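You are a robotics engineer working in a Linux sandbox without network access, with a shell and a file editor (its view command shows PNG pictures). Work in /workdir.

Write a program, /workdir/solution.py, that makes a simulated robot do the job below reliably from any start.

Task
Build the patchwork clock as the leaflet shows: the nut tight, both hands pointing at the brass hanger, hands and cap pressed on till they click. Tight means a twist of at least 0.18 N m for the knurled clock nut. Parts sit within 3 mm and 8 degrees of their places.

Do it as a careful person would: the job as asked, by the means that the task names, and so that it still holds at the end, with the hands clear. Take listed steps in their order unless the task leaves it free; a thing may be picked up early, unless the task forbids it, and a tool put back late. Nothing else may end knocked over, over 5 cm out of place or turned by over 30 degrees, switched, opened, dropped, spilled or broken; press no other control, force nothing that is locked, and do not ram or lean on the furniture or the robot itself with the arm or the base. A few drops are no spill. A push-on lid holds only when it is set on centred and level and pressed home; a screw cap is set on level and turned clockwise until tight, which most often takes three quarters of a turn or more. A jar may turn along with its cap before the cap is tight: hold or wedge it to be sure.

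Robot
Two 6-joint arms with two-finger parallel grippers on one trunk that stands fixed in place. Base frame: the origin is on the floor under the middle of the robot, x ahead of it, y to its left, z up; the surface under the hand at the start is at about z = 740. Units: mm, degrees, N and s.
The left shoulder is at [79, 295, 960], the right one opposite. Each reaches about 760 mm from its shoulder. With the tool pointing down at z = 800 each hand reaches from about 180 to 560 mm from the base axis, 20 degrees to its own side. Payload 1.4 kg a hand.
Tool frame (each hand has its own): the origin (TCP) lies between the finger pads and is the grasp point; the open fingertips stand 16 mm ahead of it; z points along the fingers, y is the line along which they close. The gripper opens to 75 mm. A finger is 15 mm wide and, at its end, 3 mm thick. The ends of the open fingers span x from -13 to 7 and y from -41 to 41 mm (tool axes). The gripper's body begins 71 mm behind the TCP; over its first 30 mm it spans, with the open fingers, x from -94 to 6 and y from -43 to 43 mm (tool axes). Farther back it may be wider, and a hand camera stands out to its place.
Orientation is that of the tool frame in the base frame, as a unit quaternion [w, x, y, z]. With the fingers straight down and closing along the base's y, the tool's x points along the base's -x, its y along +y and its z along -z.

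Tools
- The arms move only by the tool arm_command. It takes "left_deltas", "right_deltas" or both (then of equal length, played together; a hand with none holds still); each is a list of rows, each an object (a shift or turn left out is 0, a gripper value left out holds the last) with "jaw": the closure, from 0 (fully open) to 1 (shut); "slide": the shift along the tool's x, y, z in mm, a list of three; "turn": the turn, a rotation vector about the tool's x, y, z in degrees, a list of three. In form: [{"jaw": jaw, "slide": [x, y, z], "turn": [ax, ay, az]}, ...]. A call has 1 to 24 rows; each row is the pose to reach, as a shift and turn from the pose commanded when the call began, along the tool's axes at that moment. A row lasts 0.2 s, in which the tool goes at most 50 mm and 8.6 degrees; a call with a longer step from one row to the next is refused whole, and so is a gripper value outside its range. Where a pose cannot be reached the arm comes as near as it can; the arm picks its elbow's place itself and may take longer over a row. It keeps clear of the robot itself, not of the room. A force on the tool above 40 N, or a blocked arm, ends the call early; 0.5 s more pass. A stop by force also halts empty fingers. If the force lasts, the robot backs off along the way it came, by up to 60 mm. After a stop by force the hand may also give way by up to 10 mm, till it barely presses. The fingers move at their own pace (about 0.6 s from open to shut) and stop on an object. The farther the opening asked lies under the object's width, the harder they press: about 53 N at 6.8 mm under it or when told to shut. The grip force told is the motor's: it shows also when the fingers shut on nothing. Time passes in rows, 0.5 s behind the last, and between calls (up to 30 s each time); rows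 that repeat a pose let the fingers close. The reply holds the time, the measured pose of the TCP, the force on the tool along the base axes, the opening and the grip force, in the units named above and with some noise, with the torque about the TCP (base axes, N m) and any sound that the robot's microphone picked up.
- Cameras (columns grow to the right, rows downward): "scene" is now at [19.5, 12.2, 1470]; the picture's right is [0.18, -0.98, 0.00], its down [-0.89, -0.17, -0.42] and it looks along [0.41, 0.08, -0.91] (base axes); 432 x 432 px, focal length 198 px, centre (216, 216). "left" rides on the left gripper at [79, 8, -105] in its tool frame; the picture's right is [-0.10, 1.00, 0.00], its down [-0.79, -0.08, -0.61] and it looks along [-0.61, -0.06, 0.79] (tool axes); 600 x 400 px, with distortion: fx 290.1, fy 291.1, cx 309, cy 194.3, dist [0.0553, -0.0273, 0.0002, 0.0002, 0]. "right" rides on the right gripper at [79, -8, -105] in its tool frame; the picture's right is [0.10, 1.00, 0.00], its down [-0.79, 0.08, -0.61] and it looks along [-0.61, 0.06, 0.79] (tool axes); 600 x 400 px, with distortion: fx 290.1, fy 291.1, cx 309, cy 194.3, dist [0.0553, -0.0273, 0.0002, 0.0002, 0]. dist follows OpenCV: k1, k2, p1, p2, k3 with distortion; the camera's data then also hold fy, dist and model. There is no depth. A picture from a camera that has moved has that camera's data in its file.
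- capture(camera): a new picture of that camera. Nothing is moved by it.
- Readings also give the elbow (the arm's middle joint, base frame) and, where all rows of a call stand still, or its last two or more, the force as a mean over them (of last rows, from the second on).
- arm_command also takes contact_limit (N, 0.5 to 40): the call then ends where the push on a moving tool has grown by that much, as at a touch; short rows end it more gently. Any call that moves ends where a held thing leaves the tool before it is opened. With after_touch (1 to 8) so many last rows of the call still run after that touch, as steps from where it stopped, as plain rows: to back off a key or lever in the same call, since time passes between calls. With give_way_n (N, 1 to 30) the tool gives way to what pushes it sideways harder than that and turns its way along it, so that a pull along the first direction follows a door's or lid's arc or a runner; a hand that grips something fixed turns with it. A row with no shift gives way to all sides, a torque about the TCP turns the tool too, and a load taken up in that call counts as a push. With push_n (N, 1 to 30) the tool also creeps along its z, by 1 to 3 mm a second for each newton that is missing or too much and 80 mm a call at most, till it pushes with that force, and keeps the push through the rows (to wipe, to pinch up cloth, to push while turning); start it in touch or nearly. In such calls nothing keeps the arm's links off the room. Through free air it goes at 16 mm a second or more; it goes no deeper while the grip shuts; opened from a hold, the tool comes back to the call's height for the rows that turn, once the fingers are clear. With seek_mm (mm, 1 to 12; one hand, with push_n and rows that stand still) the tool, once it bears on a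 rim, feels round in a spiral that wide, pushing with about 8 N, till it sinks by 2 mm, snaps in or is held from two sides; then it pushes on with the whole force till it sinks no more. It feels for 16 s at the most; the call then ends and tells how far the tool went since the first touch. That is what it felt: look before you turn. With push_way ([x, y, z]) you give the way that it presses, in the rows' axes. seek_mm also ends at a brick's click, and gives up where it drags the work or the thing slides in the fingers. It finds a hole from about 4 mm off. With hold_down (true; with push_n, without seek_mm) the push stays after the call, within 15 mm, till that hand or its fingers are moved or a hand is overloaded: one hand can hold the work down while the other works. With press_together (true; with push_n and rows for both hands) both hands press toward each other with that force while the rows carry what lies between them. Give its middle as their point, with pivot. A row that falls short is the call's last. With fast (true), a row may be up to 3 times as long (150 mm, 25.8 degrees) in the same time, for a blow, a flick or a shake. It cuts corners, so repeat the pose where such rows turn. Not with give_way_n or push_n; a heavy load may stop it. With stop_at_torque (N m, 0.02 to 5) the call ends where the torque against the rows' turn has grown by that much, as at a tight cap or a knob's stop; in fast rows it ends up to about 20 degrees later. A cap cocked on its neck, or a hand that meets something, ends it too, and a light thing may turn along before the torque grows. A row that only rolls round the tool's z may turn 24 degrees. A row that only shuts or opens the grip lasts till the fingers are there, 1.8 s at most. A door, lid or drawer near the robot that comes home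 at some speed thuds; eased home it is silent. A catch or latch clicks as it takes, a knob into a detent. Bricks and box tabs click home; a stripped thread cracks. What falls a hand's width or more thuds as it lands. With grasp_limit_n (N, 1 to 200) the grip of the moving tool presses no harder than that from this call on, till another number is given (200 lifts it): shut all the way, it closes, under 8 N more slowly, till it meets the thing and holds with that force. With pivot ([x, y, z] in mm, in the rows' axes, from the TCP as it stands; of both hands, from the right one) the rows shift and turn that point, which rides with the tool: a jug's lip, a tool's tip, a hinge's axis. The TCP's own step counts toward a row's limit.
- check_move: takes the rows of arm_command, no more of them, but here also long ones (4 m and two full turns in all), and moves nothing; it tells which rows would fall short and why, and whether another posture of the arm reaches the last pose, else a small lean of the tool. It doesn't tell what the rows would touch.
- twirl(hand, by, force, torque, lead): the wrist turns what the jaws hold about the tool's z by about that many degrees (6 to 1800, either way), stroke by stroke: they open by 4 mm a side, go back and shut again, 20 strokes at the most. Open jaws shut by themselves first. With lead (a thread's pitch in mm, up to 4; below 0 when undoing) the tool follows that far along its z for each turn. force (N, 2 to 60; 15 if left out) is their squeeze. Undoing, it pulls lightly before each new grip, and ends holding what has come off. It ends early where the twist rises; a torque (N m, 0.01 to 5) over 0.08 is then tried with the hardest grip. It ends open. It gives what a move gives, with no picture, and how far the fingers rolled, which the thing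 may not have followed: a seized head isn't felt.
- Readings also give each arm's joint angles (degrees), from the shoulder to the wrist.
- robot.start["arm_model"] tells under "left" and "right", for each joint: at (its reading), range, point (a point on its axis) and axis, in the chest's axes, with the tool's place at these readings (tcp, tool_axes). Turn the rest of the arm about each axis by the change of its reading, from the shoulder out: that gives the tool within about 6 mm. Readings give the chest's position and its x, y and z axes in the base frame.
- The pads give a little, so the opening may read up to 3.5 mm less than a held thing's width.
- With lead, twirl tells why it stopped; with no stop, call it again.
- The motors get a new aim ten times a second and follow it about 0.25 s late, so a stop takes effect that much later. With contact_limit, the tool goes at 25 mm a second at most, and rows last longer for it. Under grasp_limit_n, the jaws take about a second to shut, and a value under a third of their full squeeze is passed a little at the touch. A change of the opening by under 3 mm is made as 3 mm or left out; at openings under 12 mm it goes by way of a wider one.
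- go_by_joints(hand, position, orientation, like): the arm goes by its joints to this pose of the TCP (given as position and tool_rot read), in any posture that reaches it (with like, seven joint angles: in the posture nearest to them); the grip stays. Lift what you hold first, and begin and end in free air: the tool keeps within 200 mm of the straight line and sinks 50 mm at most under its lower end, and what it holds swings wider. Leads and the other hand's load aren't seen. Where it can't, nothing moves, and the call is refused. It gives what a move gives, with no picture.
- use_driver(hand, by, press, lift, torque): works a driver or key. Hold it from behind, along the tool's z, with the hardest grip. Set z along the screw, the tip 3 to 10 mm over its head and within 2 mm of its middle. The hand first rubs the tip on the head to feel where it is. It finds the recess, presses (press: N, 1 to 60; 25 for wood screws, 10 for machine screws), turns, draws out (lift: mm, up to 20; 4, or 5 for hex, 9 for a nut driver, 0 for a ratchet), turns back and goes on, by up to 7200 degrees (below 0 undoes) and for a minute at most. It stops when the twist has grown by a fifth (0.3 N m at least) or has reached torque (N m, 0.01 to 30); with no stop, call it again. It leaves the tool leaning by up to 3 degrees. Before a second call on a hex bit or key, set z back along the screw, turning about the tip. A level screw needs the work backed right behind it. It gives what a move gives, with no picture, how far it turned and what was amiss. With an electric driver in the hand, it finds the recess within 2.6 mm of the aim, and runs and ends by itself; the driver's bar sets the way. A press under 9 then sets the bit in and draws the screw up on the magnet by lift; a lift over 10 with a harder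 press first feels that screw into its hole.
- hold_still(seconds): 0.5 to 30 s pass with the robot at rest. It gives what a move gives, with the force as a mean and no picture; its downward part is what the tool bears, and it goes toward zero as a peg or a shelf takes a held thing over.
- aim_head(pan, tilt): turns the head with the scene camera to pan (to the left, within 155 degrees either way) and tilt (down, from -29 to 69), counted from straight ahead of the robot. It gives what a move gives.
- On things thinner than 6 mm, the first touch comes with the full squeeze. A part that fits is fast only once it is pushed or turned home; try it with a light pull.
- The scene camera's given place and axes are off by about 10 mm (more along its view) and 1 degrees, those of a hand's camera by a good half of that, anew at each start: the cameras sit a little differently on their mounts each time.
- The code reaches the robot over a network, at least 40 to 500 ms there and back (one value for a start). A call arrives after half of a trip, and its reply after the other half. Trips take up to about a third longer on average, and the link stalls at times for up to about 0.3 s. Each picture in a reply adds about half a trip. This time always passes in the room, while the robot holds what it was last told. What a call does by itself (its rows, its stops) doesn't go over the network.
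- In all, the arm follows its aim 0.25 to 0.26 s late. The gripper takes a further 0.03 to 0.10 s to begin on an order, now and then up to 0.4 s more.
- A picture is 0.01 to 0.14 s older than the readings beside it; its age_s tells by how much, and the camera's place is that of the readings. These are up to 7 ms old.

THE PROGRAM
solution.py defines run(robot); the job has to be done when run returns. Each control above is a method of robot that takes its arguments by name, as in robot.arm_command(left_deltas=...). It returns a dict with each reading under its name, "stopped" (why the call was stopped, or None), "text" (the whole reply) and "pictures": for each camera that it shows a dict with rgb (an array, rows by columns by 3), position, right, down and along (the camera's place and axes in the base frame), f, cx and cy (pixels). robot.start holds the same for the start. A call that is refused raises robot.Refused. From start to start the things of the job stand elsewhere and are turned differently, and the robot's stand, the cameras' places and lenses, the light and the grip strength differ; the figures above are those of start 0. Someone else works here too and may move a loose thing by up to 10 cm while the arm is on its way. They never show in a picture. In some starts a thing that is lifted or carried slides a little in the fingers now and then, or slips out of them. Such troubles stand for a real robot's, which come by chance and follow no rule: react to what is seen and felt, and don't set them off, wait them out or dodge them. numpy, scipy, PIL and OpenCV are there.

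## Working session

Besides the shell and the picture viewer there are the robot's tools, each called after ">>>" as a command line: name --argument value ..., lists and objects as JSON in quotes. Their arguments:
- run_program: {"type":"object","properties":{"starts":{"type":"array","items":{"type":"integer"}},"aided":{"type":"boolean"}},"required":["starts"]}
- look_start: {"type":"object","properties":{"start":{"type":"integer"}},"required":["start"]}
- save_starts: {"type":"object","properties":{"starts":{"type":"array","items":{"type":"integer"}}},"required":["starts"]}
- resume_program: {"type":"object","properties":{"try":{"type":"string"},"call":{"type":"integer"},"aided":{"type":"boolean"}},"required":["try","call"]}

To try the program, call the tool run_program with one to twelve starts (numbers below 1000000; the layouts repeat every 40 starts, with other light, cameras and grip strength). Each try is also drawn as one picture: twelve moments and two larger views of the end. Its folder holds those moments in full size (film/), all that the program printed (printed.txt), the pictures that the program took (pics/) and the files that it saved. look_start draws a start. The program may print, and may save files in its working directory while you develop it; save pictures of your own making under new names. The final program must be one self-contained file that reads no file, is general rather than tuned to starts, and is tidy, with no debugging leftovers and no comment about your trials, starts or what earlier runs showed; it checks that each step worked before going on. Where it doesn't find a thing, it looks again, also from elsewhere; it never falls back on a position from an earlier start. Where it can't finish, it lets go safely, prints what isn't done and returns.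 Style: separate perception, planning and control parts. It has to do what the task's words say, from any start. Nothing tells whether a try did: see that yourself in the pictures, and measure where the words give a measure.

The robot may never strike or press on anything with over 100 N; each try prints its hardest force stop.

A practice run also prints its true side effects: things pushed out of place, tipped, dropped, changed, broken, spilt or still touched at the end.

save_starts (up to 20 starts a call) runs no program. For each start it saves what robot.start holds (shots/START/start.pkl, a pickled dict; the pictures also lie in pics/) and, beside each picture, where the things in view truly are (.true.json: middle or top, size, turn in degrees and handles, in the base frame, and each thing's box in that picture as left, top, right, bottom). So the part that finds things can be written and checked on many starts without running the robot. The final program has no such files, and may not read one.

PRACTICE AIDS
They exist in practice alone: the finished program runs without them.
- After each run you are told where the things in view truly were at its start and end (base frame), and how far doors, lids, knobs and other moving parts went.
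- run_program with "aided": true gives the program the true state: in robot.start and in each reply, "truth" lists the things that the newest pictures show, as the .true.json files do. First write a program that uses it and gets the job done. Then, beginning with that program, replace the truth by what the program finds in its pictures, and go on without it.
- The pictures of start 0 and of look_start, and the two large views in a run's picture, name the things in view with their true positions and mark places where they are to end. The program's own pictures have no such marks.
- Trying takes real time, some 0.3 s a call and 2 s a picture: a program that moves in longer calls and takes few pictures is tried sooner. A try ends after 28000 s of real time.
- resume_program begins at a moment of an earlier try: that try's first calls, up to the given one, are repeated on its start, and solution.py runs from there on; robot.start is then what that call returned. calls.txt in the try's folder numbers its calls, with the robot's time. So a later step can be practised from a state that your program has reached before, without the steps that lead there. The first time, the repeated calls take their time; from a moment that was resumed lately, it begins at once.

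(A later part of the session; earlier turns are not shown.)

```bash
cd /workdir && cat src/c_perception.py
```

```text
# ======================================================================== perception

# colour: hue, hue tolerance, least saturation, least and greatest value, all relative to the bare table
COLOURS = {"red": (0, 10, 0.36, 0.10, 9), "yellow": (51, 12, 0.42, 0.25, 9), "green": (116, 32, 0.26, 0.05, 9),
           "blue": (221, 20, 0.20, 0.10, 9), "purple": (269, 22, 0.22, 0.10, 9), "pink": (336, 14, 0.13, 0.15, 9),
           "brass": (35, 12, 0.55, 0.08, 1.2), "orange": (19, 10, 0.45, 0.08, 9), "wood": (39, 17, 0.14, 0.35, 9),
           "cream": (48, 28, 0.045, 0.80, 9)}


def ramp(x, middle, width):
    return np.clip((x - middle) / width + 0.5, 0, 1)


def sample(image, uv):
    uv = np.asarray(uv, np.float32)
    return cv2.remap(image, uv[..., 0], uv[..., 1], cv2.INTER_LINEAR, borderMode=cv2.BORDER_REPLICATE)


def table_colour(rgb, guess=None):
    """The colour of the bare table: the commonest light grey in the picture."""
    pixels = rgb[:260:4, ::4].reshape(-1, 3).astype(float) + 1
    white = np.ones(3) if guess is None else guess / guess.mean()
    for tolerance in ((0.22, 0.10, 0.05) if guess is None else (0.07,)):
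        balanced = pixels / white
        grey = pixels[(np.ptp(balanced, axis=1) < tolerance * balanced.max(1)) & (balanced.min(1) > 75)]
        if len(grey) < 150:
            return np.full(3, 190.0) if guess is None else guess
        colour = np.median(grey, axis=0)
        white = colour / colour.mean()
    return colour


class View:
    """A hand camera's picture, with the joint readings and the poses of the tool and the camera."""

    def __init__(self, picture, reading, tool, mount, opening, white):
        self.fx, self.fy = picture["f"], picture.get("fy", picture["f"])
        self.cx, self.cy = picture["cx"], picture["cy"]
        self.dist = np.array(picture.get("dist", np.zeros(5)), float)
        self.picture, self.raw = picture, picture["rgb"]
        self.size = np.array(self.raw.shape[1::-1])
        self.reading, self.opening = reading, opening
        self.place(tool, mount)
        level = table_colour(self.raw, white).mean() / white.mean()
        self.rgb = (self.raw / (white * level)).astype(np.float32)
        self.hsv = cv2.cvtColor(cv2.GaussianBlur(self.rgb, (0, 0), 0.6), cv2.COLOR_RGB2HSV)

    def place(self, tool, mount):
        self.tool, self.camera = tool, tool @ mount
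        columns, rows = (np.arange(1.5, size, 4) for size in self.size)
        spots = self.on_plane(np.stack(np.meshgrid(columns, rows), -1), PLATFORM_CORNER[2])
        platform = (spots[:, 0] < PLATFORM_CORNER[0] + 3) & (abs(spots[:, 1]) < PLATFORM_CORNER[1])
        self.platform = cv2.resize(platform.reshape(len(rows), -1).astype(np.uint8), self.raw.shape[1::-1]) > 0

    def local(self, points):
        return (np.asarray(points, float) - self.camera.p) @ self.camera.R

    def lens(self, X):
        """Pixels of points given in the camera's axes."""
        depth = np.maximum(X[..., 2], 5.0)
        x, y = X[..., 0] / depth, X[..., 1] / depth
        r2 = np.minimum(x * x + y * y, 2.2)
        k1, k2, p1, p2, k3 = self.dist
        gain = 1 + r2 * (k1 + r2 * (k2 + r2 * k3))
        return np.stack([self.fx * (x * gain + 2 * p1 * x * y + p2 * (r2 + 2 * x * x)) + self.cx,
                         self.fy * (y * gain + p1 * (r2 + 2 * y * y) + 2 * p2 * x * y) + self.cy], -1)

    def project(self, points):
        return self.lens(self.local(points))

    def on_plane(self, uv, height):
        """Where the rays of these pixels meet a level plane; far away for rays that miss it."""
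        matrix = np.array([[self.fx, 0, self.cx], [0, self.fy, self.cy], [0, 0, 1]])
        flat = cv2.undistortPoints(np.asarray(uv, float).reshape(-1, 1, 2), matrix, self.dist).reshape(-1, 2)
        rays = np.c_[flat, np.ones(len(flat))] @ self.camera.R.T
        return self.camera.p + rays * ((height - self.camera.p[2]) / np.minimum(rays[:, 2:], -0.02))

    def inside(self, uv, border=4):
        return np.all((uv > border) & (uv < self.size - 1 - border), axis=-1)

    def mask(self, solids, grow=0):
        """The pixels that convex solids, given in the room's frame, cover."""
        out = np.zeros(self.raw.shape[:2], np.uint8)
        for solid in solids:
            uv = np.clip(self.project(solid), -3000, 3000)
            cv2.fillConvexPoly(out, cv2.convexHull(np.round(uv * 8).astype(np.int32)), 1, shift=3)
        if grow:
            out = cv2.dilate(out, cv2.getStructuringElement(cv2.MORPH_ELLIPSE, (2 * grow + 1,) * 2))
        return out > 0

    def hidden(self, solids=(), grow=3):
        """The pixels behind the robot's platform, the gripper or the given solids."""
        return self.platform | self.mask([self.tool(s) for s in gripper_solids(self.opening)] + list(solids), grow)

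    def covered(self, mask, uv):
        ij = np.clip(np.round(uv).astype(int), 0, self.size - 1)
        return mask[ij[..., 1], ij[..., 0]]

    def likeness(self, colour):
        """For each pixel, from 0 to 1, how much it looks like this colour."""
        hue, saturation, value = np.moveaxis(self.hsv, 2, 0)
        if colour == "black":
            return (1 - ramp(value, 0.48, 0.3)) * (1 - ramp(saturation * value, 0.13, 0.08))
        if colour == "dark":
            return 1 - ramp(value, 0.66, 0.5)
        centre, tolerance, least, darkest, lightest = COLOURS[colour]
        like = ramp(tolerance - abs(wrap(hue - centre)), 0, 0.6 * tolerance) * ramp(saturation, least, 0.7 * least)
        like *= ramp(value, darkest, 0.1) * (1 - ramp(value, lightest, 0.2))
        if colour == "cream":
            like *= 1 - ramp(saturation, 0.25, 0.06)
        return like


def outline_samples(view, solid, pose, spacing):
    """Points along a convex solid's outline in the picture: in its own frame, as pixels, and outward normals."""
    X = view.local(pose(solid))
    flat = X[:, :2] / np.maximum(X[:, 2:], 5.0) * view.fx
    corners = cv2.convexHull(flat.astype(np.float32), returnPoints=False, clockwise=False).ravel()
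    ring = np.r_[corners, corners[0]]
    run = np.r_[0, np.cumsum(np.linalg.norm(np.diff(flat[ring], axis=0), axis=1))]
    at = np.linspace(0, run[-1], int(np.clip(run[-1] / spacing, 8, 250)), endpoint=False) + 0.3
    edge = np.clip(np.searchsorted(run, at) - 1, 0, len(corners) - 1)
    along = solid[ring[edge + 1]] - solid[ring[edge]]
    points = solid[ring[edge]] + along * ((at - run[edge]) / (np.diff(run)[edge] + 1e-9))[:, None]
    uv = view.project(pose(points))
    tangent = view.project(pose(points + 0.01 * along)) - uv
    tangent /= np.linalg.norm(tangent, axis=1, keepdims=True) + 1e-12
    return points, uv, np.c_[tangent[:, 1], -tangent[:, 0]]


def find_edges(view, likeness, uv, normals, reach):
    """How far along each normal the likeness ends (pixels), and whether it clearly does."""
    step = 0.25
    offsets = np.arange(-reach - 2, reach + 2 + step, step)
    path = uv[:, None] + normals[:, None] * offsets[None, :, None]
    like, colour = sample(likeness, path), sample(view.rgb, path)
    fall = like[:, :-16] - like[:, 16:]
    slope = np.linalg.norm(colour[:, 11:-5] - colour[:, 5:-11], axis=2)
    offsets = offsets[8:-8]
    best = (np.maximum(fall, 0) * slope * (1 - 0.3 * abs(offsets) / reach)).argmax(1)
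    rows = np.arange(len(uv))
    peak = slope[rows, best]
    weight = np.maximum(slope - 0.6 * peak[:, None], 0) * (abs(offsets - offsets[best][:, None]) < 1.3)
    shift = (weight * offsets).sum(1) / (weight.sum(1) + 1e-9)
    return shift, (fall[rows, best] > 0.3) & (peak > 0.04) & (best > 0) & (best < len(offsets) - 1)


class Feature:
    """A convex solid whose outline shows against a different colour, unless the given pixels hide it."""

    def __init__(self, solid, likeness, hidden, spacing=2.5):
        self.solid, self.likeness, self.hidden, self.spacing = solid, likeness, hidden, spacing


class Fit:
    """A fitted pose, the share of the visible outline that agrees with it, and how firmly it is fixed."""

    def __init__(self, pose, agreement=0.0, points=0, visible=0.0, information=None):
        self.pose, self.agreement, self.points, self.visible = pose, agreement, points, visible
        self.information = np.zeros((6, 6)) if information is None else information


def match_outlines(view, features_at, pose, reach):
    """Model points, the edge pixels found for them, their normals, and the counts in view and in all."""
    found, in_view, total = [], 0, 0
    for feature in features_at(pose):
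        points, uv, normals = outline_samples(view, feature.solid, pose, feature.spacing)
        total += len(uv)
        keep = view.inside(uv) & ~view.covered(feature.hidden, uv)
        if not keep.any():
            continue
        points, uv, normals = points[keep], uv[keep], normals[keep]
        in_view += len(uv)
        shift, clear = find_edges(view, feature.likeness, uv, normals, reach)
        edges = uv + normals * shift[:, None]
        clear &= ~view.covered(feature.hidden, edges)
        found.append(np.c_[points, edges, normals][clear])
    found = np.vstack(found) if found else np.zeros((0, 7))
    return found[:, :3], found[:, 3:5], found[:, 5:], in_view, total


def fit_outlines(view, features_at, start, spread, reaches=(6, 3, 2), axes=np.eye(3)):
    """Refines a pose until the features' outlines lie on the picture's edges.

    spread: how far it may lie from the start, as three shifts (mm) and three turns (degrees) along the axes.
    """
    pixel_noise = 0.7
    both = np.kron(np.eye(2), axes)
    stiffness = both @ np.diag(1 / np.square(spread)) @ both.T
    pose, fit = start, Fit(start)
    for reach in reaches:
        points, edges, normals, in_view, total = match_outlines(view, features_at, pose, reach)
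        if len(points) < 6:
            return Fit(pose, visible=in_view / max(total, 1))

        def misfit(trial):
            return ((view.project(trial(points)) - edges) * normals).sum(1)

        for scale in (reach / 2, reach / 3, reach / 4):
            error = misfit(pose)
            J = np.column_stack([(misfit(pose.nudged(0.02 * axis)) - error) / 0.02 for axis in np.eye(6)])
            weight = 1 / (1 + (error / scale) ** 2) / pixel_noise ** 2
            information = J.T @ (J * weight[:, None])
            pull = J.T @ (weight * error) + stiffness @ start.step_to(pose)
            pose = pose.nudged(-np.linalg.solve(information + stiffness, pull))
        agreeing = int((abs(misfit(pose)) < 0.9).sum())
        fit = Fit(pose, agreeing / in_view, agreeing, in_view / total, information)
    return fit


def part_features(view, kind, hidden):
    """A function that lists the outlines of a part at a given pose."""
    like = view.likeness(kind.colour)
    if kind is MEDALLION:
        like = np.maximum(like, ramp(view.hsv[..., 2], 1.0, 0.3) * (view.hsv[..., 1] < 0.25)).astype(np.float32)
        face = cylinder(kind.radius, kind.height, kind.height, 36)
        hole = cylinder(kind.hole, kind.height, kind.height, 16)
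        return lambda pose: [Feature(face, like, hidden, 3.5), Feature(hole, 1 - like, hidden, 1.2)]

    def features_at(pose):
        if len(kind.solids) == 1:
            return [Feature(kind.solids[0], like, hidden, 2.5 if kind.is_petal else 1.5)]
        hub, blade = kind.solids
        return [Feature(hub, like, hidden | view.mask([pose(blade)], 2), 1.2),
                Feature(blade, like, hidden | view.mask([pose(hub)], 2))]
    return features_at


def fit_part(view, kind, start, spread, behind=(), reaches=(6, 3, 2), axes=np.eye(3)):
    """Fits a part near a given pose; behind: solids that may hide some of it."""
    return fit_outlines(view, part_features(view, kind, view.hidden(behind, 2)), start, spread, reaches, axes)


def fit_plate(view, start, spread, built=(), others=(), reaches=(6, 3, 2)):
    """Fits the plate by its rim, hanger, bare ribs and seated petals.

    built: the kinds and seats of the parts on it; others: solids in the room that may hide some of it.
    """
    petals = [(kind, seat) for kind, seat in built if kind.is_petal]
    petals.sort(key=lambda petal: np.linalg.norm(start(petal[1].p) - view.camera.p))
    middle = SHAFT + [solid for kind, seat in built if not kind.is_petal for solid in kind.at(seat)]
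    like = {colour: view.likeness(colour) for colour in {"wood", "dark", "brass"} | {k.colour for k, _ in petals}}

    def features_at(pose):
        hidden = view.hidden([pose(solid) for solid in middle] + list(others))
        features = []
        for kind, seat in petals:
            features.append(Feature(seat(PETAL_BODY), like[kind.colour], hidden, 5))
            hidden = hidden | view.mask([pose(seat(PETAL_BODY))], 2)
        return features + [Feature(rib, like["dark"], hidden) for rib in RIBS] + [
            Feature(PLATE_DISC, like["wood"], hidden | view.mask([pose(HANGER)], 3), 5),
            Feature(HANGER, like["brass"], hidden | view.mask([pose(PLATE_DISC)], 3), 4)]
    return fit_outlines(view, features_at, start, spread, reaches)


def find_plate(view, around, reach, built=()):
    """Looks for the plate within reach of a point: a coloured disc on the bare table, then its turn."""
    cell, hidden = 4.0, view.hidden()
    steps = np.arange(-reach - 120, reach + 121, cell)
    grid = np.stack(np.meshgrid(around[0] + steps, around[1] + steps, [FACE_HEIGHT], indexing="ij"), -1)[:, :, 0]

    def evidence(image, points):
        uv = view.project(points)
        seen = view.inside(uv) & ~view.covered(hidden, uv)
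        return (2 * sample(image, uv.reshape(-1, uv.shape[-2], 2)).reshape(seen.shape) - 1) * seen

    radius = np.hypot(*np.meshgrid(*[np.arange(-120, 121, cell)] * 2))
    pattern = ((radius > 35) & (radius < 90)) - 1.3 * ((radius > 101) & (radius < 120))
    scores = cv2.matchTemplate(evidence(ramp(view.hsv[..., 1], 0.14, 0.08), grid).astype(np.float32),
                               pattern.astype(np.float32), cv2.TM_CCORR) / abs(pattern).sum()
    marks = [("brass", np.array([[x, y, -2] for x in (103, 110, 117) for y in (-7, 7)]))]
    for rib, seat in zip(RIBS, PETAL_SEATS):
        seated = [kind.colour for kind, place in built if place is seat]
        marks.append((seated[0], seat([[0, 0, 11], [15, 0, 11]])) if seated
                     else ("dark", seat([[-1, 0, 4], [9, 0, 4]])))
    like = {colour: cv2.GaussianBlur(view.likeness(colour), (0, 0), 1.5) for colour, _ in marks}
    shifts = np.array([[x, y, 0] for x in range(-9, 10, 3) for y in range(-9, 10, 3)])
    turns = np.array([rot_z(yaw) for yaw in range(0, 360, 3)])
    best = None
    for _ in range(3):
        row, column = np.unravel_index(scores.argmax(), scores.shape)
        if scores[row, column] < 0.25:
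            break
        scores[max(row - 15, 0):row + 15, max(column - 15, 0):column + 15] = -1
        middles = grid[row + 30, column + 30] + shifts
        votes = sum(evidence(like[colour], middles[:, None, None] + points @ turns.transpose(0, 2, 1)).sum(2)
                    for colour, points in marks)
        shift, turn = np.unravel_index(votes.argmax(), votes.shape)
        fit = fit_plate(view, Pose(middles[shift], turns[turn]), [20, 20, 20, 5, 5, 5], built, (), (8, 5, 3, 2))
        if fit.agreement > 0.55 and fit.visible > 0.3 and (best is None or fit.points > best.points):
            best = fit
    return best


def hanger_votes(view, plate):
    """For each of the twelve hours of a plate's pose, how much brass shows beyond the rim."""
    points = np.array([[x, y, -2] for x in (104, 109, 114, 119) for y in (-7, 7)])
    uv = view.project(plate(np.array([points @ seat.R.T for seat in PETAL_SEATS])))
    seen = view.inside(uv) & ~view.covered(view.hidden([plate(PLATE_DISC)]), uv)
    return ((2 * sample(view.likeness("brass"), uv) - 1) * seen).mean(1)


def fit_fingers(views, nominal):
    """The camera's pose on the tool, from where the two fingers show in its pictures."""
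    a, b = FINGER_EDGES[:-1], FINGER_EDGES[1:]
    counts = np.array([5, 5, 16, 4, 4, 8, 5, 8])
    points = np.vstack([np.linspace(p, q, 2 * n + 1)[1::2] for p, q, n in zip(a, b, counts)])
    along = np.repeat(b - a, counts, axis=0)
    blacks = [view.likeness("black") for view in views]

    def outline(view, mount):
        to_camera = mount.inverse()
        uv, ahead = (np.vstack([view.lens(to_camera(f)) for f in finger_points(p, view.opening)])
                     for p in (points, points + 0.01 * along))
        tangent = (ahead - uv) / np.linalg.norm(ahead - uv, axis=1, keepdims=True)
        return uv, np.c_[tangent[:, 1], -tangent[:, 0]] * np.repeat([1, -1], len(points))[:, None]

    def contrast(mount):
        total = 0.0
        for view, black in zip(views, soft):
            uv, normals = outline(view, mount)
            total += (sample(black, (uv - 3 * normals)[None]) - sample(black, (uv + 3 * normals)[None])).sum()
        return total

    soft = [cv2.GaussianBlur(black, (0, 0), 2.5) for black in blacks]
    grid = np.arange(-15, 16, 3.0)
    mount = max((nominal.shifted([x, y, z]) for x in grid for y in grid for z in grid), key=contrast)
    spread = np.array([6, 6, 6, 0.5, 0.5, 0.5])
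    for reach in (7, 3, 2):
        matches = []
        for view, black in zip(views, blacks):
            uv, normals = outline(view, mount)
            shift, clear = find_edges(view, black, uv, normals, reach)
            matches.append((uv + normals * shift[:, None], normals * clear[:, None]))

        def misfit(x):
            trial = nominal.nudged(x[:6])
            errors = [((outline(view, trial)[0] - edges) * normals).sum(1) + x[6] * normals.any(1)
                      for view, (edges, normals) in zip(views, matches)]
            return np.r_[np.concatenate(errors), 0.5 * x[:6] / spread, x[6]]
        found = least_squares(misfit, np.r_[nominal.step_to(mount), 0], loss="cauchy", f_scale=reach / 5)
        mount = nominal.nudged(found.x[:6])
    return mount


def blobs(mask, least):
    """The pixels (column, row) of each connected patch of at least so many."""
    count, labels, stats, _ = cv2.connectedComponentsWithStats(mask.astype(np.uint8))
    for label in range(1, count):
        left, top, width, height, area = stats[label]
        if area >= least:
            yield np.argwhere(labels[top:top + height, left:left + width] == label)[:, ::-1] + [left, top]


def patch_pose(view, kind, pixels, height):
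    """The level pose in which a part lying at this height best explains a patch of pixels."""
    spots = view.on_plane(pixels, height + (1.5 if kind.colour == "black" else kind.height / 2))[:, :2]
    middle = spots.mean(0)
    if kind.is_round:
        return [level_pose([*middle, height], 0)]
    axis = np.linalg.eigh(np.cov((spots - middle).T))[1][:, 1]
    if kind.is_petal:
        return [level_pose([*(middle - 3.8 * rot_z(yaw)[:2, 0]), height], yaw)
                for yaw in bearing(axis) + np.array([0, 180, 30, 210, -30, 150])]
    poses = []
    for way in (axis, -axis):
        end = ((spots - middle) @ way).min()
        poses.append(level_pose([*(middle + way * (end + 10)), height], bearing(way)))
    return poses


def overlap(view, kind, pose, patch, hidden):
    """Intersection over union of a patch and the part's outline."""
    model = view.mask([pose(s) for s in kind.solids]) & ~hidden
    return (model & patch).sum() / max((model | patch).sum(), 1)


def find_parts(view, kind, height, wanted, behind=()):
    """Every fit of this kind of part lying level at the given height, at places that wanted(point) accepts."""
    hidden = view.hidden(behind)
    if kind is MEDALLION:
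        candidates = (view.hsv[..., 2] < 0.75 * cv2.blur(view.hsv[..., 2], (15, 15))) & ~hidden
    else:
        candidates = (view.likeness(kind.colour) > 0.5) & ~hidden
        if kind.is_petal:
            candidates = cv2.morphologyEx(candidates.astype(np.uint8), cv2.MORPH_CLOSE, np.ones((5, 5))) > 0
    features_at = part_features(view, kind, hidden)
    fits = []
    for pixels in blobs(candidates, 4 if kind is MEDALLION else 12):
        spot = view.on_plane(pixels.mean(0), height + kind.height)[0]
        if not wanted(spot):
            continue
        if kind is MEDALLION:
            start = level_pose(spot - UP * kind.height, 0)
            hole = view.mask([start(cylinder(kind.hole, kind.height, kind.height))]).sum()
            if not 0.25 * hole < len(pixels) < 2.0 * hole:
                continue
        else:
            expected = view.mask([level_pose(spot - UP * kind.height, 0)(s) for s in kind.solids]).sum()
            if not 0.3 * expected < len(pixels) < 2.5 * expected:
                continue
            patch = np.zeros_like(hidden)
            patch[pixels[:, 1], pixels[:, 0]] = True
            start = max(patch_pose(view, kind, pixels, height), key=lambda p: overlap(view, kind, p, patch, hidden))
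        spread = [10, 10, 1.5, 0.3, 0.3, 0.1 if kind.is_round else 30]
        fit = fit_outlines(view, features_at, start, spread, (8, 4, 2, 2) if kind.is_petal else (5, 3, 2))
        if kind is not MEDALLION and overlap(view, kind, fit.pose, patch, hidden) < 0.5:
            continue
        if fit.agreement > 0.45 and fit.visible > 0.45 and abs(fit.pose.p[2] - height) < 5:
            fits.append(fit)
    return fits



def gather_sightings(views, kinds, plate, behind):
    """Kinds and poses of the parts that the pictures show on the table, the surest first."""
    groups = []
    for view in views:
        def wanted(point):
            return (np.linalg.norm(point - view.camera.p) < 620 and point[0] < 850 and abs(point[1]) < 720
                    and flat_distance(point, plate.p) > PLATE_RADIUS - 10)
        for kind in kinds:
            for fit in find_parts(view, kind, TABLE_HEIGHT, wanted, behind):
                weight = (fit.agreement * fit.visible) ** 2 * 300 / np.linalg.norm(fit.pose.p - view.camera.p)
                group = next((g for g in groups if g[0] is kind and flat_distance(g[1][0][1].p, fit.pose.p) < 18), None)
                if group is None:
                    groups.append((kind, [(weight, fit.pose)]))
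                else:
                    group[1].append((weight, fit.pose))
    groups.sort(key=lambda group: -sum(weight for weight, _ in group[1]))
    best = [(kind, max(seen, key=lambda s: s[0])[1]) for kind, seen in groups]
    return [(kind, level_pose([*pose.p[:2], TABLE_HEIGHT], pose.yaw)) for kind, pose in best]


def calibrate(arms, sightings, plate):
    """Each arm's joint offsets and the plate's pose, from (arm, view, fit) sightings of the level plate."""
    arm_noise = np.diag(np.square([0.6, 0.6, 0.6, 0.12, 0.12, 0.12]))
    terms = []
    for arm, view, fit in sightings:
        lever = np.eye(6)
        lever[:3, 3:] = np.radians(np.cross(np.eye(3), fit.pose.p - view.camera.p).T)
        noise = np.linalg.inv(fit.information + 1e-3 * np.eye(6)) * 4 + lever @ arm_noise @ lever.T
        terms.append((arm, view.reading, view.tool.inverse() @ fit.pose, np.linalg.inv(np.linalg.cholesky(noise))))

    def misfit(x):
        level = level_pose([x[0], x[1], FACE_HEIGHT], x[2])
        offsets = dict(zip(arms, x[3:].reshape(-1, 6)))
        return np.concatenate([weight @ level.step_to(arm.kin.forward(reading + offsets[arm]) @ seen)
                               for arm, reading, seen, weight in terms] + [x[3:] / 2.0])
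    x = least_squares(misfit, np.r_[plate.p[:2], plate.yaw, np.zeros(6 * len(arms))], loss="soft_l1", f_scale=2).x
    return x[3:].reshape(-1, 6), level_pose([x[0], x[1], FACE_HEIGHT], x[2])
```

```bash
cd /workdir && cat src/d_planning.py
```

```text
# ======================================================================== planning

HOVER = 42.0            # height from which a part or a seat is looked at before going down to it
RELAY_COST = 14.0       # what setting a part down and gripping it anew is worth, in the units of a stance's cost


class Part:
    """A loose part and where it was last seen."""

    def __init__(self, kind, pose):
        self.kind, self.pose = kind, pose

    @property
    def on_table(self):
        return self.pose.p[2] < TABLE_HEIGHT + 6 and self.pose.tilt < 4


class Heights:
    """A map of how high things stand, each grown sideways by a margin."""

    CELL = 2.0

    def __init__(self, solids, margin):
        self.grid = np.full((500, 900), TABLE_HEIGHT, np.float32)
        for solid in sorted(solids, key=lambda s: s[:, 2].max()):
            outline, top = cv2.convexHull(self.cells(solid)[:, ::-1].astype(np.int32)), float(solid[:, 2].max())
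            cv2.fillConvexPoly(self.grid, outline, top)
            cv2.polylines(self.grid, [outline], True, top, max(int(2 * margin / self.CELL), 1))

    def cells(self, points):
        return np.clip(np.round(points[:, :2] / self.CELL).astype(int) + [0, 450], 0, [499, 899])

    def clearance(self, points):
        return float((points[:, 2] - self.grid[tuple(self.cells(points).T)]).min())


class Scene:
    """What is known of the table: the plate, the parts built onto it, and the loose parts."""

    def __init__(self):
        self.plate = None
        self.built = []
        self.loose = []
        self.blocked = []                               # stances that the robot's body is in the way of
        self.spread = np.zeros((0, 2), np.float32)

    @property
    def level_plate(self):
        return level_pose([*self.plate.p[:2], FACE_HEIGHT], self.plate.yaw)

    @property
    def safe_x(self):
        """How far out the tool may cross the table without nearing the leaflet behind the plate."""
        return 440.0 if self.plate is None else self.plate.p[0] + 60

    def plate_solids(self, bare=False):
        if self.plate is None:
            return []
        on_it = [] if bare else RIBS + [solid for kind, seat in self.built for solid in kind.at(seat)]
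        return [self.level_plate(solid) for solid in [PLATE_DISC, HANGER, *SHAFT, *on_it]]

    def solids(self, without=None, bare=False):
        return self.plate_solids(bare) + [s for p in self.loose if p is not without for s in p.kind.at(p.pose)]

    def free_spots(self, part):
        """Places between the things seen on the table that leave room around this part."""
        hull = cv2.convexHull(self.spread)
        spots = []
        for x in np.arange(250.0, self.safe_x + 60, 20):
            for y in np.arange(-420.0, 480, 20):
                room = min([flat_distance((x, y), other.pose.p) - other.kind.radius
                            for other in self.loose if other is not part]
                           + [flat_distance((x, y), self.plate.p) - PLATE_RADIUS - 20,
                              flat_distance((x, y), self.plate(HANGER.mean(0))) - 20]) - part.kind.radius
                if room > 12 and cv2.pointPolygonTest(hull, (x, y), True) > (part.kind.radius - 30):
                    spots.append((np.array([x, y, TABLE_HEIGHT]), room))
        return spots


def body_clearance(kin, q):
    """Roughly how far the hand is from being held off by the robot's platform or by the foot of its own arm."""
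    centres = kin.forward(q - kin.offsets)(HAND_SPHERES[:, :3])
    beyond = abs(centres - KEEP_OUT_MIDDLE) - KEEP_OUT_HALF_SIZE
    platform = np.linalg.norm(np.maximum(beyond, 0), axis=1) + np.minimum(beyond.max(1), 0)
    foot = np.hypot(np.linalg.norm((centres - kin.base)[:, :2], axis=1), np.maximum(centres[:, 2] - 975, 0))
    return float(min((platform - HAND_SPHERES[:, 3]).min(), (foot - HAND_SPHERES[:, 4]).min()))


class Grip:
    """The tool's pose in a part's frame. The fingers close level; the tool leans about their closing line."""

    def __init__(self, middle, across, span, lean, tips=0.0, exact=True):
        """across: the bearing of the closing line; tips: their height; exact: whether it serves to fit the part."""
        self.span, self.lean, self.tips, self.exact = span, lean, tips, exact
        self.opening = min(span + 14, FULL_OPENING)
        leaning = rot_y(-lean) @ TOOL_DOWN
        pad = PAD_OUTLINE @ leaning.T
        lowest, chord = pad[:, 2].argmin(), 5.0 if span > 30 else 3.5
        ends = [np.interp(pad[lowest, 2] + chord, side[:, 2], side[:, 0]) for side in (pad[lowest::-1], pad[lowest:])]
        self.tool = level_pose([*middle, 0], across - 90) @ Pose([-np.mean(ends), 0, tips - pad[lowest, 2]], leaning)


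def grips_of(kind):
    leans = range(-25, 46, 5)
    if kind.is_round:
        return [Grip((0, 0), 90, 2 * kind.radius, lean) for lean in leans]
    if kind.is_hand:
        beside_blade = [Grip((0, 0), way + skew, 18.0, lean) for way in (90, -90) for skew in (0, -20, 20) for lean in leans]
        over_blade = [Grip((0, 0), way + skew, 18.0, lean, 2.0, False)
                      for way in (0, 180) for skew in (-45, -22, 0, 22, 45) for lean in (-25, -15, 20, 30, 40, 45)]
        return beside_blade + over_blade
    # To be fitted, a petal is held by its top half, so that the inner finger stays clear of its neighbours.
    lengthwise = [Grip((0, 0), way, 58.9, lean, *((5.3, True) if 15 <= lean <= 35 else (2.0, False)))
                  for way in (0, 180) for lean in leans]
    crosswise = [((-3.2, 5.6), 24, 57.5), ((6.8, 3.2), 50, 43.3), ((14.9, 1.0), 75, 36.3)]
    return lengthwise + [Grip((x, y * side), way + across * side, span, lean, 2.0, False)
                         for (x, y), across, span in crosswise for side in (1, -1) for way in (0, 180)
                         for lean in (-25, -15, 0, 25, 35, 40, 45)]


GRIPS = {kind: grips_of(kind) for kind in KINDS}


class Stance:
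    """An arm with a grip on a part in a given pose. Its cost is infinite where the arm can't do that."""

    def __init__(self, scene, arm, kind, pose, grip):
        self.arm, self.pose, self.grip = arm, pose, grip
        self.tool = pose @ grip.tool
        self.cost = np.inf
        self.q = arm.kin.inverse(self.tool)
        if arm.kin.margin(self.q) < 5 or pose.p[1] * arm.kin.sign > 140:
            return
        above = arm.kin.inverse(self.tool.raised(15))
        if arm.kin.margin(above) < 4:
            return
        self.cramp = max(20 - min(body_clearance(arm.kin, q) for q in (self.q, above)), 0)
        if self.cramp > 28 or any(arm is other.arm and np.linalg.norm(self.tool.step_to(other.tool)) < 2
                                  for other in scene.blocked):
            return
        body = self.tool(BODY_CLOUD)
        overhang = max(body[:, 0].max() - max(scene.safe_x + 90, pose.p[0] + 45), 0)
        overhang += max(abs(body[:, 1]).max() - max(520, abs(pose.p[1]) + 45), 0)
        sight = self.tool(arm.mount.p) - pose.p
        screened = max(PLATFORM_CORNER[0] + 20 - (pose.p + sight * (PLATFORM_CORNER[2] - pose.p[2]) / sight[2])[0], 0)
        self.cost = (0.3 * screened + 0.2 * abs(grip.lean - (20 if kind.is_petal else 5)) + 0.5 * overhang + 3 * (not grip.exact)
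                     + 0.4 * max(14 - arm.kin.margin(self.q), 0) + 0.25 * max(-42 - self.q[2], 0)
                     + 0.01 * abs(self.q[5]) + 0.03 * self.cramp ** 2)

    @property
    def hover(self):
        return self.tool.shifted([min(self.cramp, 25), 0, HOVER])

    def is_clear(self, heights, opening):
        fingers = np.vstack(finger_points(FINGER_CLOUD, opening))
        return heights.clearance(self.tool(fingers)) > -2 and heights.clearance(self.tool(BODY_CLOUD)) > 6


def turns_of(kind, pose, step=15):
    """The poses that are as good as this one."""
    return [pose @ level_pose([0, 0, 0], yaw) for yaw in range(0, 360, step)] if kind.is_round else [pose]


def stances(scene, arms, kind, poses, grips, heights, opening=None):
    found = [Stance(scene, arm, kind, pose, grip) for arm in arms for pose in poses for grip in grips]
    return sorted((s for s in found if s.cost < np.inf and s.is_clear(heights, opening or s.grip.opening)),
                  key=lambda s: s.cost)


def pick_stances(scene, arms, part):
    heights = Heights(scene.solids(without=part, bare=not part.on_table), 3)
    return stances(scene, arms, part.kind, turns_of(part.kind, part.pose), GRIPS[part.kind], heights)


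def seat_stances(scene, arms, kind, seat):
    """Ways to hold a part at its seat. A petal that is out of level reach is canted, its near end first."""
    heights = Heights(scene.solids(bare=True), 1)
    grips = [grip for grip in GRIPS[kind] if grip.exact]
    pose = scene.level_plate @ seat
    for cant in (0, 3, 6, 9) if kind.is_petal else (0,):
        poses = [pose @ Pose([0, 0, 29 * np.sin(np.radians(cant))], rot_y(-cant))] if cant else turns_of(kind, pose)
        found = stances(scene, arms, kind, poses, grips, heights, grips[0].span + 3)
        if found:
            return found
    return []


class Plan:
    """One carry: a part goes from a stance to its seat or, with no seat, to a better place on the table."""

    def __init__(self, part, start, end, seat, cost):
        self.part, self.start, self.end, self.seat, self.cost = part, start, end, seat, cost


def best_pair(starts, ends):
    cheapest = {}
    for end in ends:
        cheapest.setdefault((end.arm, end.grip), end)
    pairs = [(start, cheapest[start.arm, start.grip]) for start in starts if (start.arm, start.grip) in cheapest]
    return min(pairs, key=lambda pair: pair[0].cost + 2 * pair[1].cost, default=None)


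def plan_relay(scene, part, starts, ends):
    """Where to set a part down so that one of the best grips for its seat can take it up."""
    def distinct(options, limit):
        chosen = {}
        for option in options:
            chosen.setdefault((option.arm, option.grip), option)
        return list(chosen.values())[:limit]

    kind, heights = part.kind, Heights(scene.solids(without=part), 8)
    ends = distinct([end for end in ends if end.cost < ends[0].cost + 3], 3)
    starts = distinct([start for start in starts if start.arm is ends[0].arm], 2) + distinct(starts, 3)

    def awkwardness(spot, room):
        return (sum(abs(flat_distance(spot, s.arm.kin.base) - 350) for s in (starts[-1], ends[0]))
                + 0.3 * flat_distance(spot, part.pose.p) - 3 * min(room, 45))

    best = None
    for count, (spot, _) in enumerate(sorted(scene.free_spots(part), key=lambda s: awkwardness(*s))[:150]):
        if best and count > 10:
            break
        poses = [level_pose(spot, yaw) for yaw in range(0, 360, 20)]
        for group in [poses] if kind.is_round else [[pose] for pose in poses]:
            downs, ups = ([(Stance(scene, s.arm, kind, pose, s.grip), s) for s in side for pose in group]
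                          for side in (starts, ends))
            downs, ups = ([(here.cost + there.cost, here, there) for here, there in side
                           if here.cost < np.inf and here.is_clear(heights, here.grip.opening)]
                          for side in (downs, ups))
            if downs and ups:
                (down_cost, down, start), (up_cost, _, _) = (min(side, key=lambda o: o[0]) for side in (downs, ups))
                if best is None or down_cost + 2 * up_cost < best.cost:
                    best = Plan(part, start, down, None, down_cost + 2 * up_cost)
    return best


def plan_carry(scene, arms, parts, seats, regrip=False):
    """The next carry for these alike parts and their free seats; None if there is no way."""
    if not parts:
        return None
    starts = {part: pick_stances(scene, arms, part) for part in parts}
    ends = {seat: seat_stances(scene, arms, parts[0].kind, seat) for seat in seats}
    options = []
    for part in filter(starts.get, parts):
        for seat in filter(ends.get, seats):
            relay_cost = starts[part][0].cost + 2 * ends[seat][0].cost + RELAY_COST
            options.append((relay_cost - 2 * ends[seat][0].cost, part, seat, None))
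            pair = best_pair(starts[part], ends[seat])
            if pair and part.on_table and not regrip:
                options.append((pair[0].cost + 2 * (pair[1].cost - ends[seat][0].cost), part, seat, pair))

    def with_the_rest(option):
        rest = [other[0] for other in options if other[1] is not option[1] and other[2] is not option[2]]
        return 1.01 * option[0] + min(rest, default=0)

    for cost, part, seat, pair in sorted(options, key=with_the_rest):
        plan = Plan(part, *pair, seat, cost) if pair else plan_relay(scene, part, starts[part], ends[seat])
        if plan:
            return plan
    return None


def view_poses(scene, arm, target, distance, lowest):
    """Tool poses, with their joints, from which a point shows in the free upper part of the picture."""
    sight = np.array([-0.33, 0.0, 0.944])
    found = []
    for lean in range(-20, 51, 10):
        for roll in range(-90, 91, 30):
            for aside in (-20, 0, 20):
                R = rot_z(bearing(target - arm.kin.base)) @ rot_x(aside) @ rot_y(-lean) @ rot_z(roll) @ TOOL_DOWN
                tool = Pose(target - distance * R @ sight - R @ arm.mount.p, R)
                q = arm.kin.inverse(tool)
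                if (arm.kin.margin(q) > 8 and tool.p[2] > lowest and body_clearance(arm.kin, q) > 25
                        and 190 < tool.p[0] < scene.safe_x and -90 < -arm.kin.sign * tool.p[1] < 470):
                    slant = np.degrees(np.arccos(-(R @ sight)[2]))
                    found.append((slant + 0.25 * abs(roll) + 0.3 * abs(aside), tool, q))
    return [(tool, q) for _, tool, q in sorted(found, key=lambda f: f[0])]


def varied(poses, count):
    """Of (tool, joints) pairs, those whose joints differ the most."""
    chosen = poses[:1]
    while len(chosen) < min(count, len(poses)):
        chosen.append(max(poses, key=lambda p: min(np.linalg.norm((p[1] - c[1]) * [2, 1, 1, 1, 1.5, 0.5])
                                                   for c in chosen)))
    return sorted(chosen, key=lambda p: p[1][5])


def air_path(scene, arm, goal, load):
    """Joint waypoints to a tool pose that keep the gripper, and the points of its load, over everything."""
    kin, start = arm.kin, arm.tool
    corners = [start, goal]
    if flat_distance(start.p, goal.p) > 110:
        corners[1:1] = [pose.shifted([np.clip(x, 300, scene.safe_x) - x, 0, 0])
                        for pose, x in ((pose, pose(FINGERTIP)[0]) for pose in (start, goal))]
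    joints = [arm.q] + [kin.nearest(pose, FINGERTIP) for pose in corners[1:]]
    poses = []
    for a, b, qa, qb in zip(corners, corners[1:], joints, joints[1:]):
        steps = int(max(np.linalg.norm(a.p - b.p) / 20, abs(qb - qa).max() / 6)) + 1
        for share in np.linspace(0, 1, steps + 1)[bool(poses):]:
            pose = kin.forward(qa + (qb - qa) * share)
            poses.append(pose.shifted(a(FINGERTIP) + (b(FINGERTIP) - a(FINGERTIP)) * share - pose(FINGERTIP)))
    heights = Heights(scene.solids(), 22)
    cloud = np.vstack([gripper_cloud(arm.opening), *load])
    need = np.array([max(14 - heights.clearance(pose(cloud)), 0) for pose in poses])
    apart = abs(np.subtract.outer(np.arange(len(poses)), np.arange(len(poses))))
    lift = np.maximum(need - 12 * np.maximum(apart - 2, 0), 0).max(1)
    poses = ([poses[0].raised(h) for h in np.arange(8, lift[0], 8)] + [p.raised(h) for p, h in zip(poses, lift)]
             + [poses[-1].raised(h) for h in np.arange(0, lift[-1], 8)[::-1]])
    return [kin.nearest(pose, FINGERTIP) for pose in poses]
```

```bash
cd /workdir && cat src/e_control.py
```

```text
# ======================================================================== control


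class Trouble(Exception):
    """A step did not go as planned."""


class Arm:
    """One arm, driven joint by joint so that friction and springiness can be made up for."""

    FRICTION = np.array([0.4, 1.1, 0.85, 0.7, 0.7, 0.62])       # degrees by which each joint trails its command
    STIFFNESS = np.array([80.0, 80, 80, 10, 10, 10])            # N m per radian
    LEAST_STEP = np.array([0.2, 0.4, 0.4, 0.5, 0.4, 0.4])       # the least by which each is sure to break loose
    SHOULDER = 1

    def __init__(self, robot, side):
        self.robot, self.side, self.kin = robot, side, Kinematics(side)
        self.note(robot.start)
        picture = robot.start["pictures"][side]
        axes = nearest_rotation(np.column_stack([picture["right"], picture["down"], picture["along"]]))
        self.mount = self.kin.forward(self.reading).inverse() @ Pose(picture["position"], axes)
        self.white = table_colour(picture["rgb"])
        self.command = self.reading.copy()
        self.in_step = False                                    # whether self.command is known to be the robot's
        self.way = np.zeros(6)                                  # the way each joint was last driven
        self.lag = np.array([np.zeros(6), self.FRICTION])       # after a steady move
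        self.step_lag = self.lag - [[0], [0.14]]                # after a short step
        self.sounds = ""

    def note(self, reply):
        """Takes the readings of a reply; the joint angles are refined by the finer reading of the tool's pose."""
        side, kin = self.side, self.kin
        q = kin.joints_from_reading(reply[side + "_joint angles"])
        error = kin.forward(q).step_to(Pose(reply[side + "_position"], from_quaternion(reply[side + "_tool_rot"])))
        weight = np.repeat([10.0, 20.0], 3)
        rows = np.vstack([kin.jacobian(q) * weight[:, None], 25 * np.eye(6)])
        self.reading = q + np.linalg.lstsq(rows, np.r_[error * weight, np.zeros(6)], rcond=None)[0]
        self.opening = float(np.clip(reply[side + "_grip_width"], 0, FULL_OPENING))
        self.force = np.array(reply.get(side + "_mean force", reply[side + "_wrist_force"]))
        self.torque = np.array(reply[side + "_ft_torque"])

    @property
    def q(self):
        return self.reading + self.kin.offsets

    @property
    def tool(self):
        return self.kin.forward(self.q)

    @property
    def slack(self):
        """The command under which no joint pushes either way."""
        return self.reading + self.lag[0]

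    def look(self):
        picture = self.robot.capture(camera=self.side)["pictures"][self.side]
        return View(picture, self.reading, self.tool, self.mount, self.opening, self.white)

    @staticmethod
    def row(change):
        return {"slide": change.p.tolist(), "turn": to_rotvec(change.R).tolist()}

    def send(self, commands, jaw=None, **options):
        """Plays joint commands as rows of tool poses."""
        kin, rows, last = self.kin, [], self.command
        for command in np.clip(commands, kin.low - [0, 0, 4, 1, 1, 1], kin.high + 1):
            step = kin.forward(last).step_to(kin.forward(command))
            count = int(max(np.linalg.norm(step[:3]) / 42, np.linalg.norm(step[3:]) / 7.5,
                            (abs(command - last) / [8, 8, 8, 6, 6, 8]).max())) + 1
            rows += list(np.linspace(last, command, count + 1)[1:])
            last = command
        for first in range(0, len(rows), 24):
            origin = kin.forward(self.command).inverse()
            deltas = [self.row(origin @ kin.forward(row)) for row in rows[first:first + 24]]
            if jaw is not None:
                deltas[0]["jaw"] = float(jaw)
            reply = self.robot.arm_command(**{self.side + "_deltas": deltas}, **options)
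            self.note(reply)
            self.sounds += reply["text"]
            self.command = rows[first:first + 24][-1]
            if reply["stopped"]:
                self.command, self.way, self.in_step = self.slack, np.zeros(6), False
                raise Trouble(f"the {self.side} arm stopped: {reply['stopped']}")

    def can_reach(self, tools, opening):
        """Asks the robot whether its body leaves the way clear to these poses, coming from farther out."""
        origin = self.kin.forward(self.command).inverse()
        way = [Pose([340, tools[0].p[1], 900], tools[0].R), *tools]
        rows = [self.row(origin @ self.kin.forward(self.kin.inverse(tool) - self.kin.offsets)) for tool in way]
        rows[0]["jaw"] = 1 - opening / FULL_OPENING
        return "robot's body" not in self.robot.check_move(**{self.side + "_deltas": rows})["text"]

    def get_in_step(self):
        """Gives the arm an absolute command for where it stands, so that its command is known again."""
        command = np.clip(self.slack, self.kin.low + 1, self.kin.high - 1)
        pose = self.kin.forward(command)
        self.note(self.robot.go_by_joints(hand=self.side, position=pose.p.tolist(), orientation=to_quaternion(pose.R),
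                                          like=self.kin.reading_from_joints(command)))
        self.command, self.way, self.in_step = command, np.zeros(6), True

    def lead(self, path):
        """Commands, a row for each joint waypoint, that lead each joint by its friction and the wrist by a row."""
        at, command, commands = self.reading, self.command, []
        for goal in np.array(path) - self.kin.offsets:
            moves = abs(goal - at) > 0.08
            self.way = np.where(moves, np.sign(goal - at), self.way)
            at = np.where(moves, goal, at)
            command = np.where(moves, goal + self.lag[0] + self.way * self.lag[1], command)
            commands.append(command)
        commands = np.array(commands[:1] + commands)
        commands[0, :3] = self.command[:3]
        commands[:-1, 3:] = commands[1:, 3:]
        return list(commands)

    def learn(self, lag, before, gain):
        """Corrects a joint's lag, as its bias and its friction, by how far it now trails its command."""
        driven = (self.reading - before) * self.way > 0.15
        error = driven * np.clip(self.command - self.reading - lag[0] - self.way * lag[1], -0.5, 0.5)
        lag += gain / 2 * np.array([error, self.way * error])

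    def follow(self, path, rest=3, jaw=None):
        before, commands = self.reading, self.lead(path)
        self.send(commands + commands[-1:] * rest, jaw)
        if rest >= 3:
            self.learn(self.lag, before, 0.3)

    def line(self, goal, step=5.0, rest=3):
        """Takes the tool straight to a pose, by so many millimetres a row."""
        start = self.tool
        change = start.step_to(goal)
        count = int(max(np.linalg.norm(change[:3]) / step, np.linalg.norm(change[3:]) / 3)) + 1
        self.follow([self.kin.nearest(start.nudged(change * share), FINGERTIP)
                     for share in np.linspace(0, 1, count + 1)[1:]], rest)

    def relax(self):
        self.send([self.slack] * 2)
        self.way = np.zeros(6)

    def rise(self, height, rest=3):
        """Lets go of any push and goes straight up, gently at first."""
        start = self.tool
        heights = [h for h in (1, 2.5, 5, 8) if h < height] + list(np.arange(12, height, 7)) + [height]
        path = [self.kin.nearest(start.raised(h), FINGERTIP) for h in heights]
        self.relax()
        self.follow(path, rest)

    def approach(self, q, retreat):
        """Backs the tool off by about the given shift and steps onto the joints q, every joint from a set side."""
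        J = self.kin.jacobian(q)
        wanted = np.linalg.solve(J, np.r_[-np.asarray(retreat), 0, 0, 0])
        signs = np.array(list(itertools.product((-1, 1), (1,), *[(-1, 1)] * 4)))
        travels = signs * np.maximum(signs * wanted, self.LEAST_STEP)
        travel = travels[np.linalg.norm((travels - wanted) @ J.T, axis=1).argmin()]
        commands = self.lead([q - travel])
        self.way = np.sign(travel)
        goal = q - self.kin.offsets
        self.send(commands + [goal + self.step_lag[0] + self.way * self.step_lag[1]] * 4)
        self.learn(self.step_lag, goal - 3 * travel, 0.45)

    def miss(self, point, place):
        """By how much a point on the tool would miss a place if the shoulder alone lowered it."""
        here = self.tool(point)
        way = self.kin.jacobian(self.q, here)[:3, self.SHOULDER]
        return flat_distance(here + way * (place[2] - here[2]) / way[2], place)

    def poise(self, point, tool, gap, tolerance, retreat=4 * UP):
        """Hovers by a gap over a pose, so that the shoulder alone will land a point on the tool as it lies there."""
        q = self.kin.nearest(tool, point)
        q[self.SHOULDER] += gap / self.kin.jacobian(q, tool(point))[2, self.SHOULDER]
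        for _ in range(8):
            self.approach(q, retreat)
            if self.miss(point, tool(point)) < tolerance:
                return

    def sink(self, point, height):
        """Lowers a point on the tool to a height, or against what stops it, by the shoulder alone."""
        here, start = self.tool(point), self.command.copy()
        if self.way[self.SHOULDER] != 1:
            self.way[self.SHOULDER] = 1
            start[self.SHOULDER] = (self.reading + self.step_lag.sum(0))[self.SHOULDER]
        goal = start.copy()
        goal[self.SHOULDER] += (height - here[2]) / self.kin.jacobian(self.q, here)[2, self.SHOULDER]
        self.send(list(np.linspace(start, goal, int(abs(height - here[2]) / 3) + 2)[1:]) + [goal] * 2)

    def press(self, point, force, torque=(0, 0, 0), rows=3):
        """Winds the joints up so that a point on the tool pushes with a force (N) and a torque (N m)."""
        J = self.kin.jacobian(self.q, self.tool(point))
        load = np.degrees(J[:3].T @ force) / 1000 + J[3:].T @ torque
        spring = np.degrees(load / self.STIFFNESS)
        self.way = np.sign(spring) * (abs(spring) > 0.3)
        goal = self.slack + spring + np.clip(spring, -self.FRICTION, self.FRICTION) * [0, 1, 1, 0, 0, 0]
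        self.send(list(np.linspace(self.command, goal, rows + 1)[1:]) + [goal] * 2)

    def open(self, opening):
        self.send([self.command] * 2, 1 - min(opening, FULL_OPENING) / FULL_OPENING)

    def squeeze(self, force):
        self.send([self.command] * 4, 1, grasp_limit_n=force)
```

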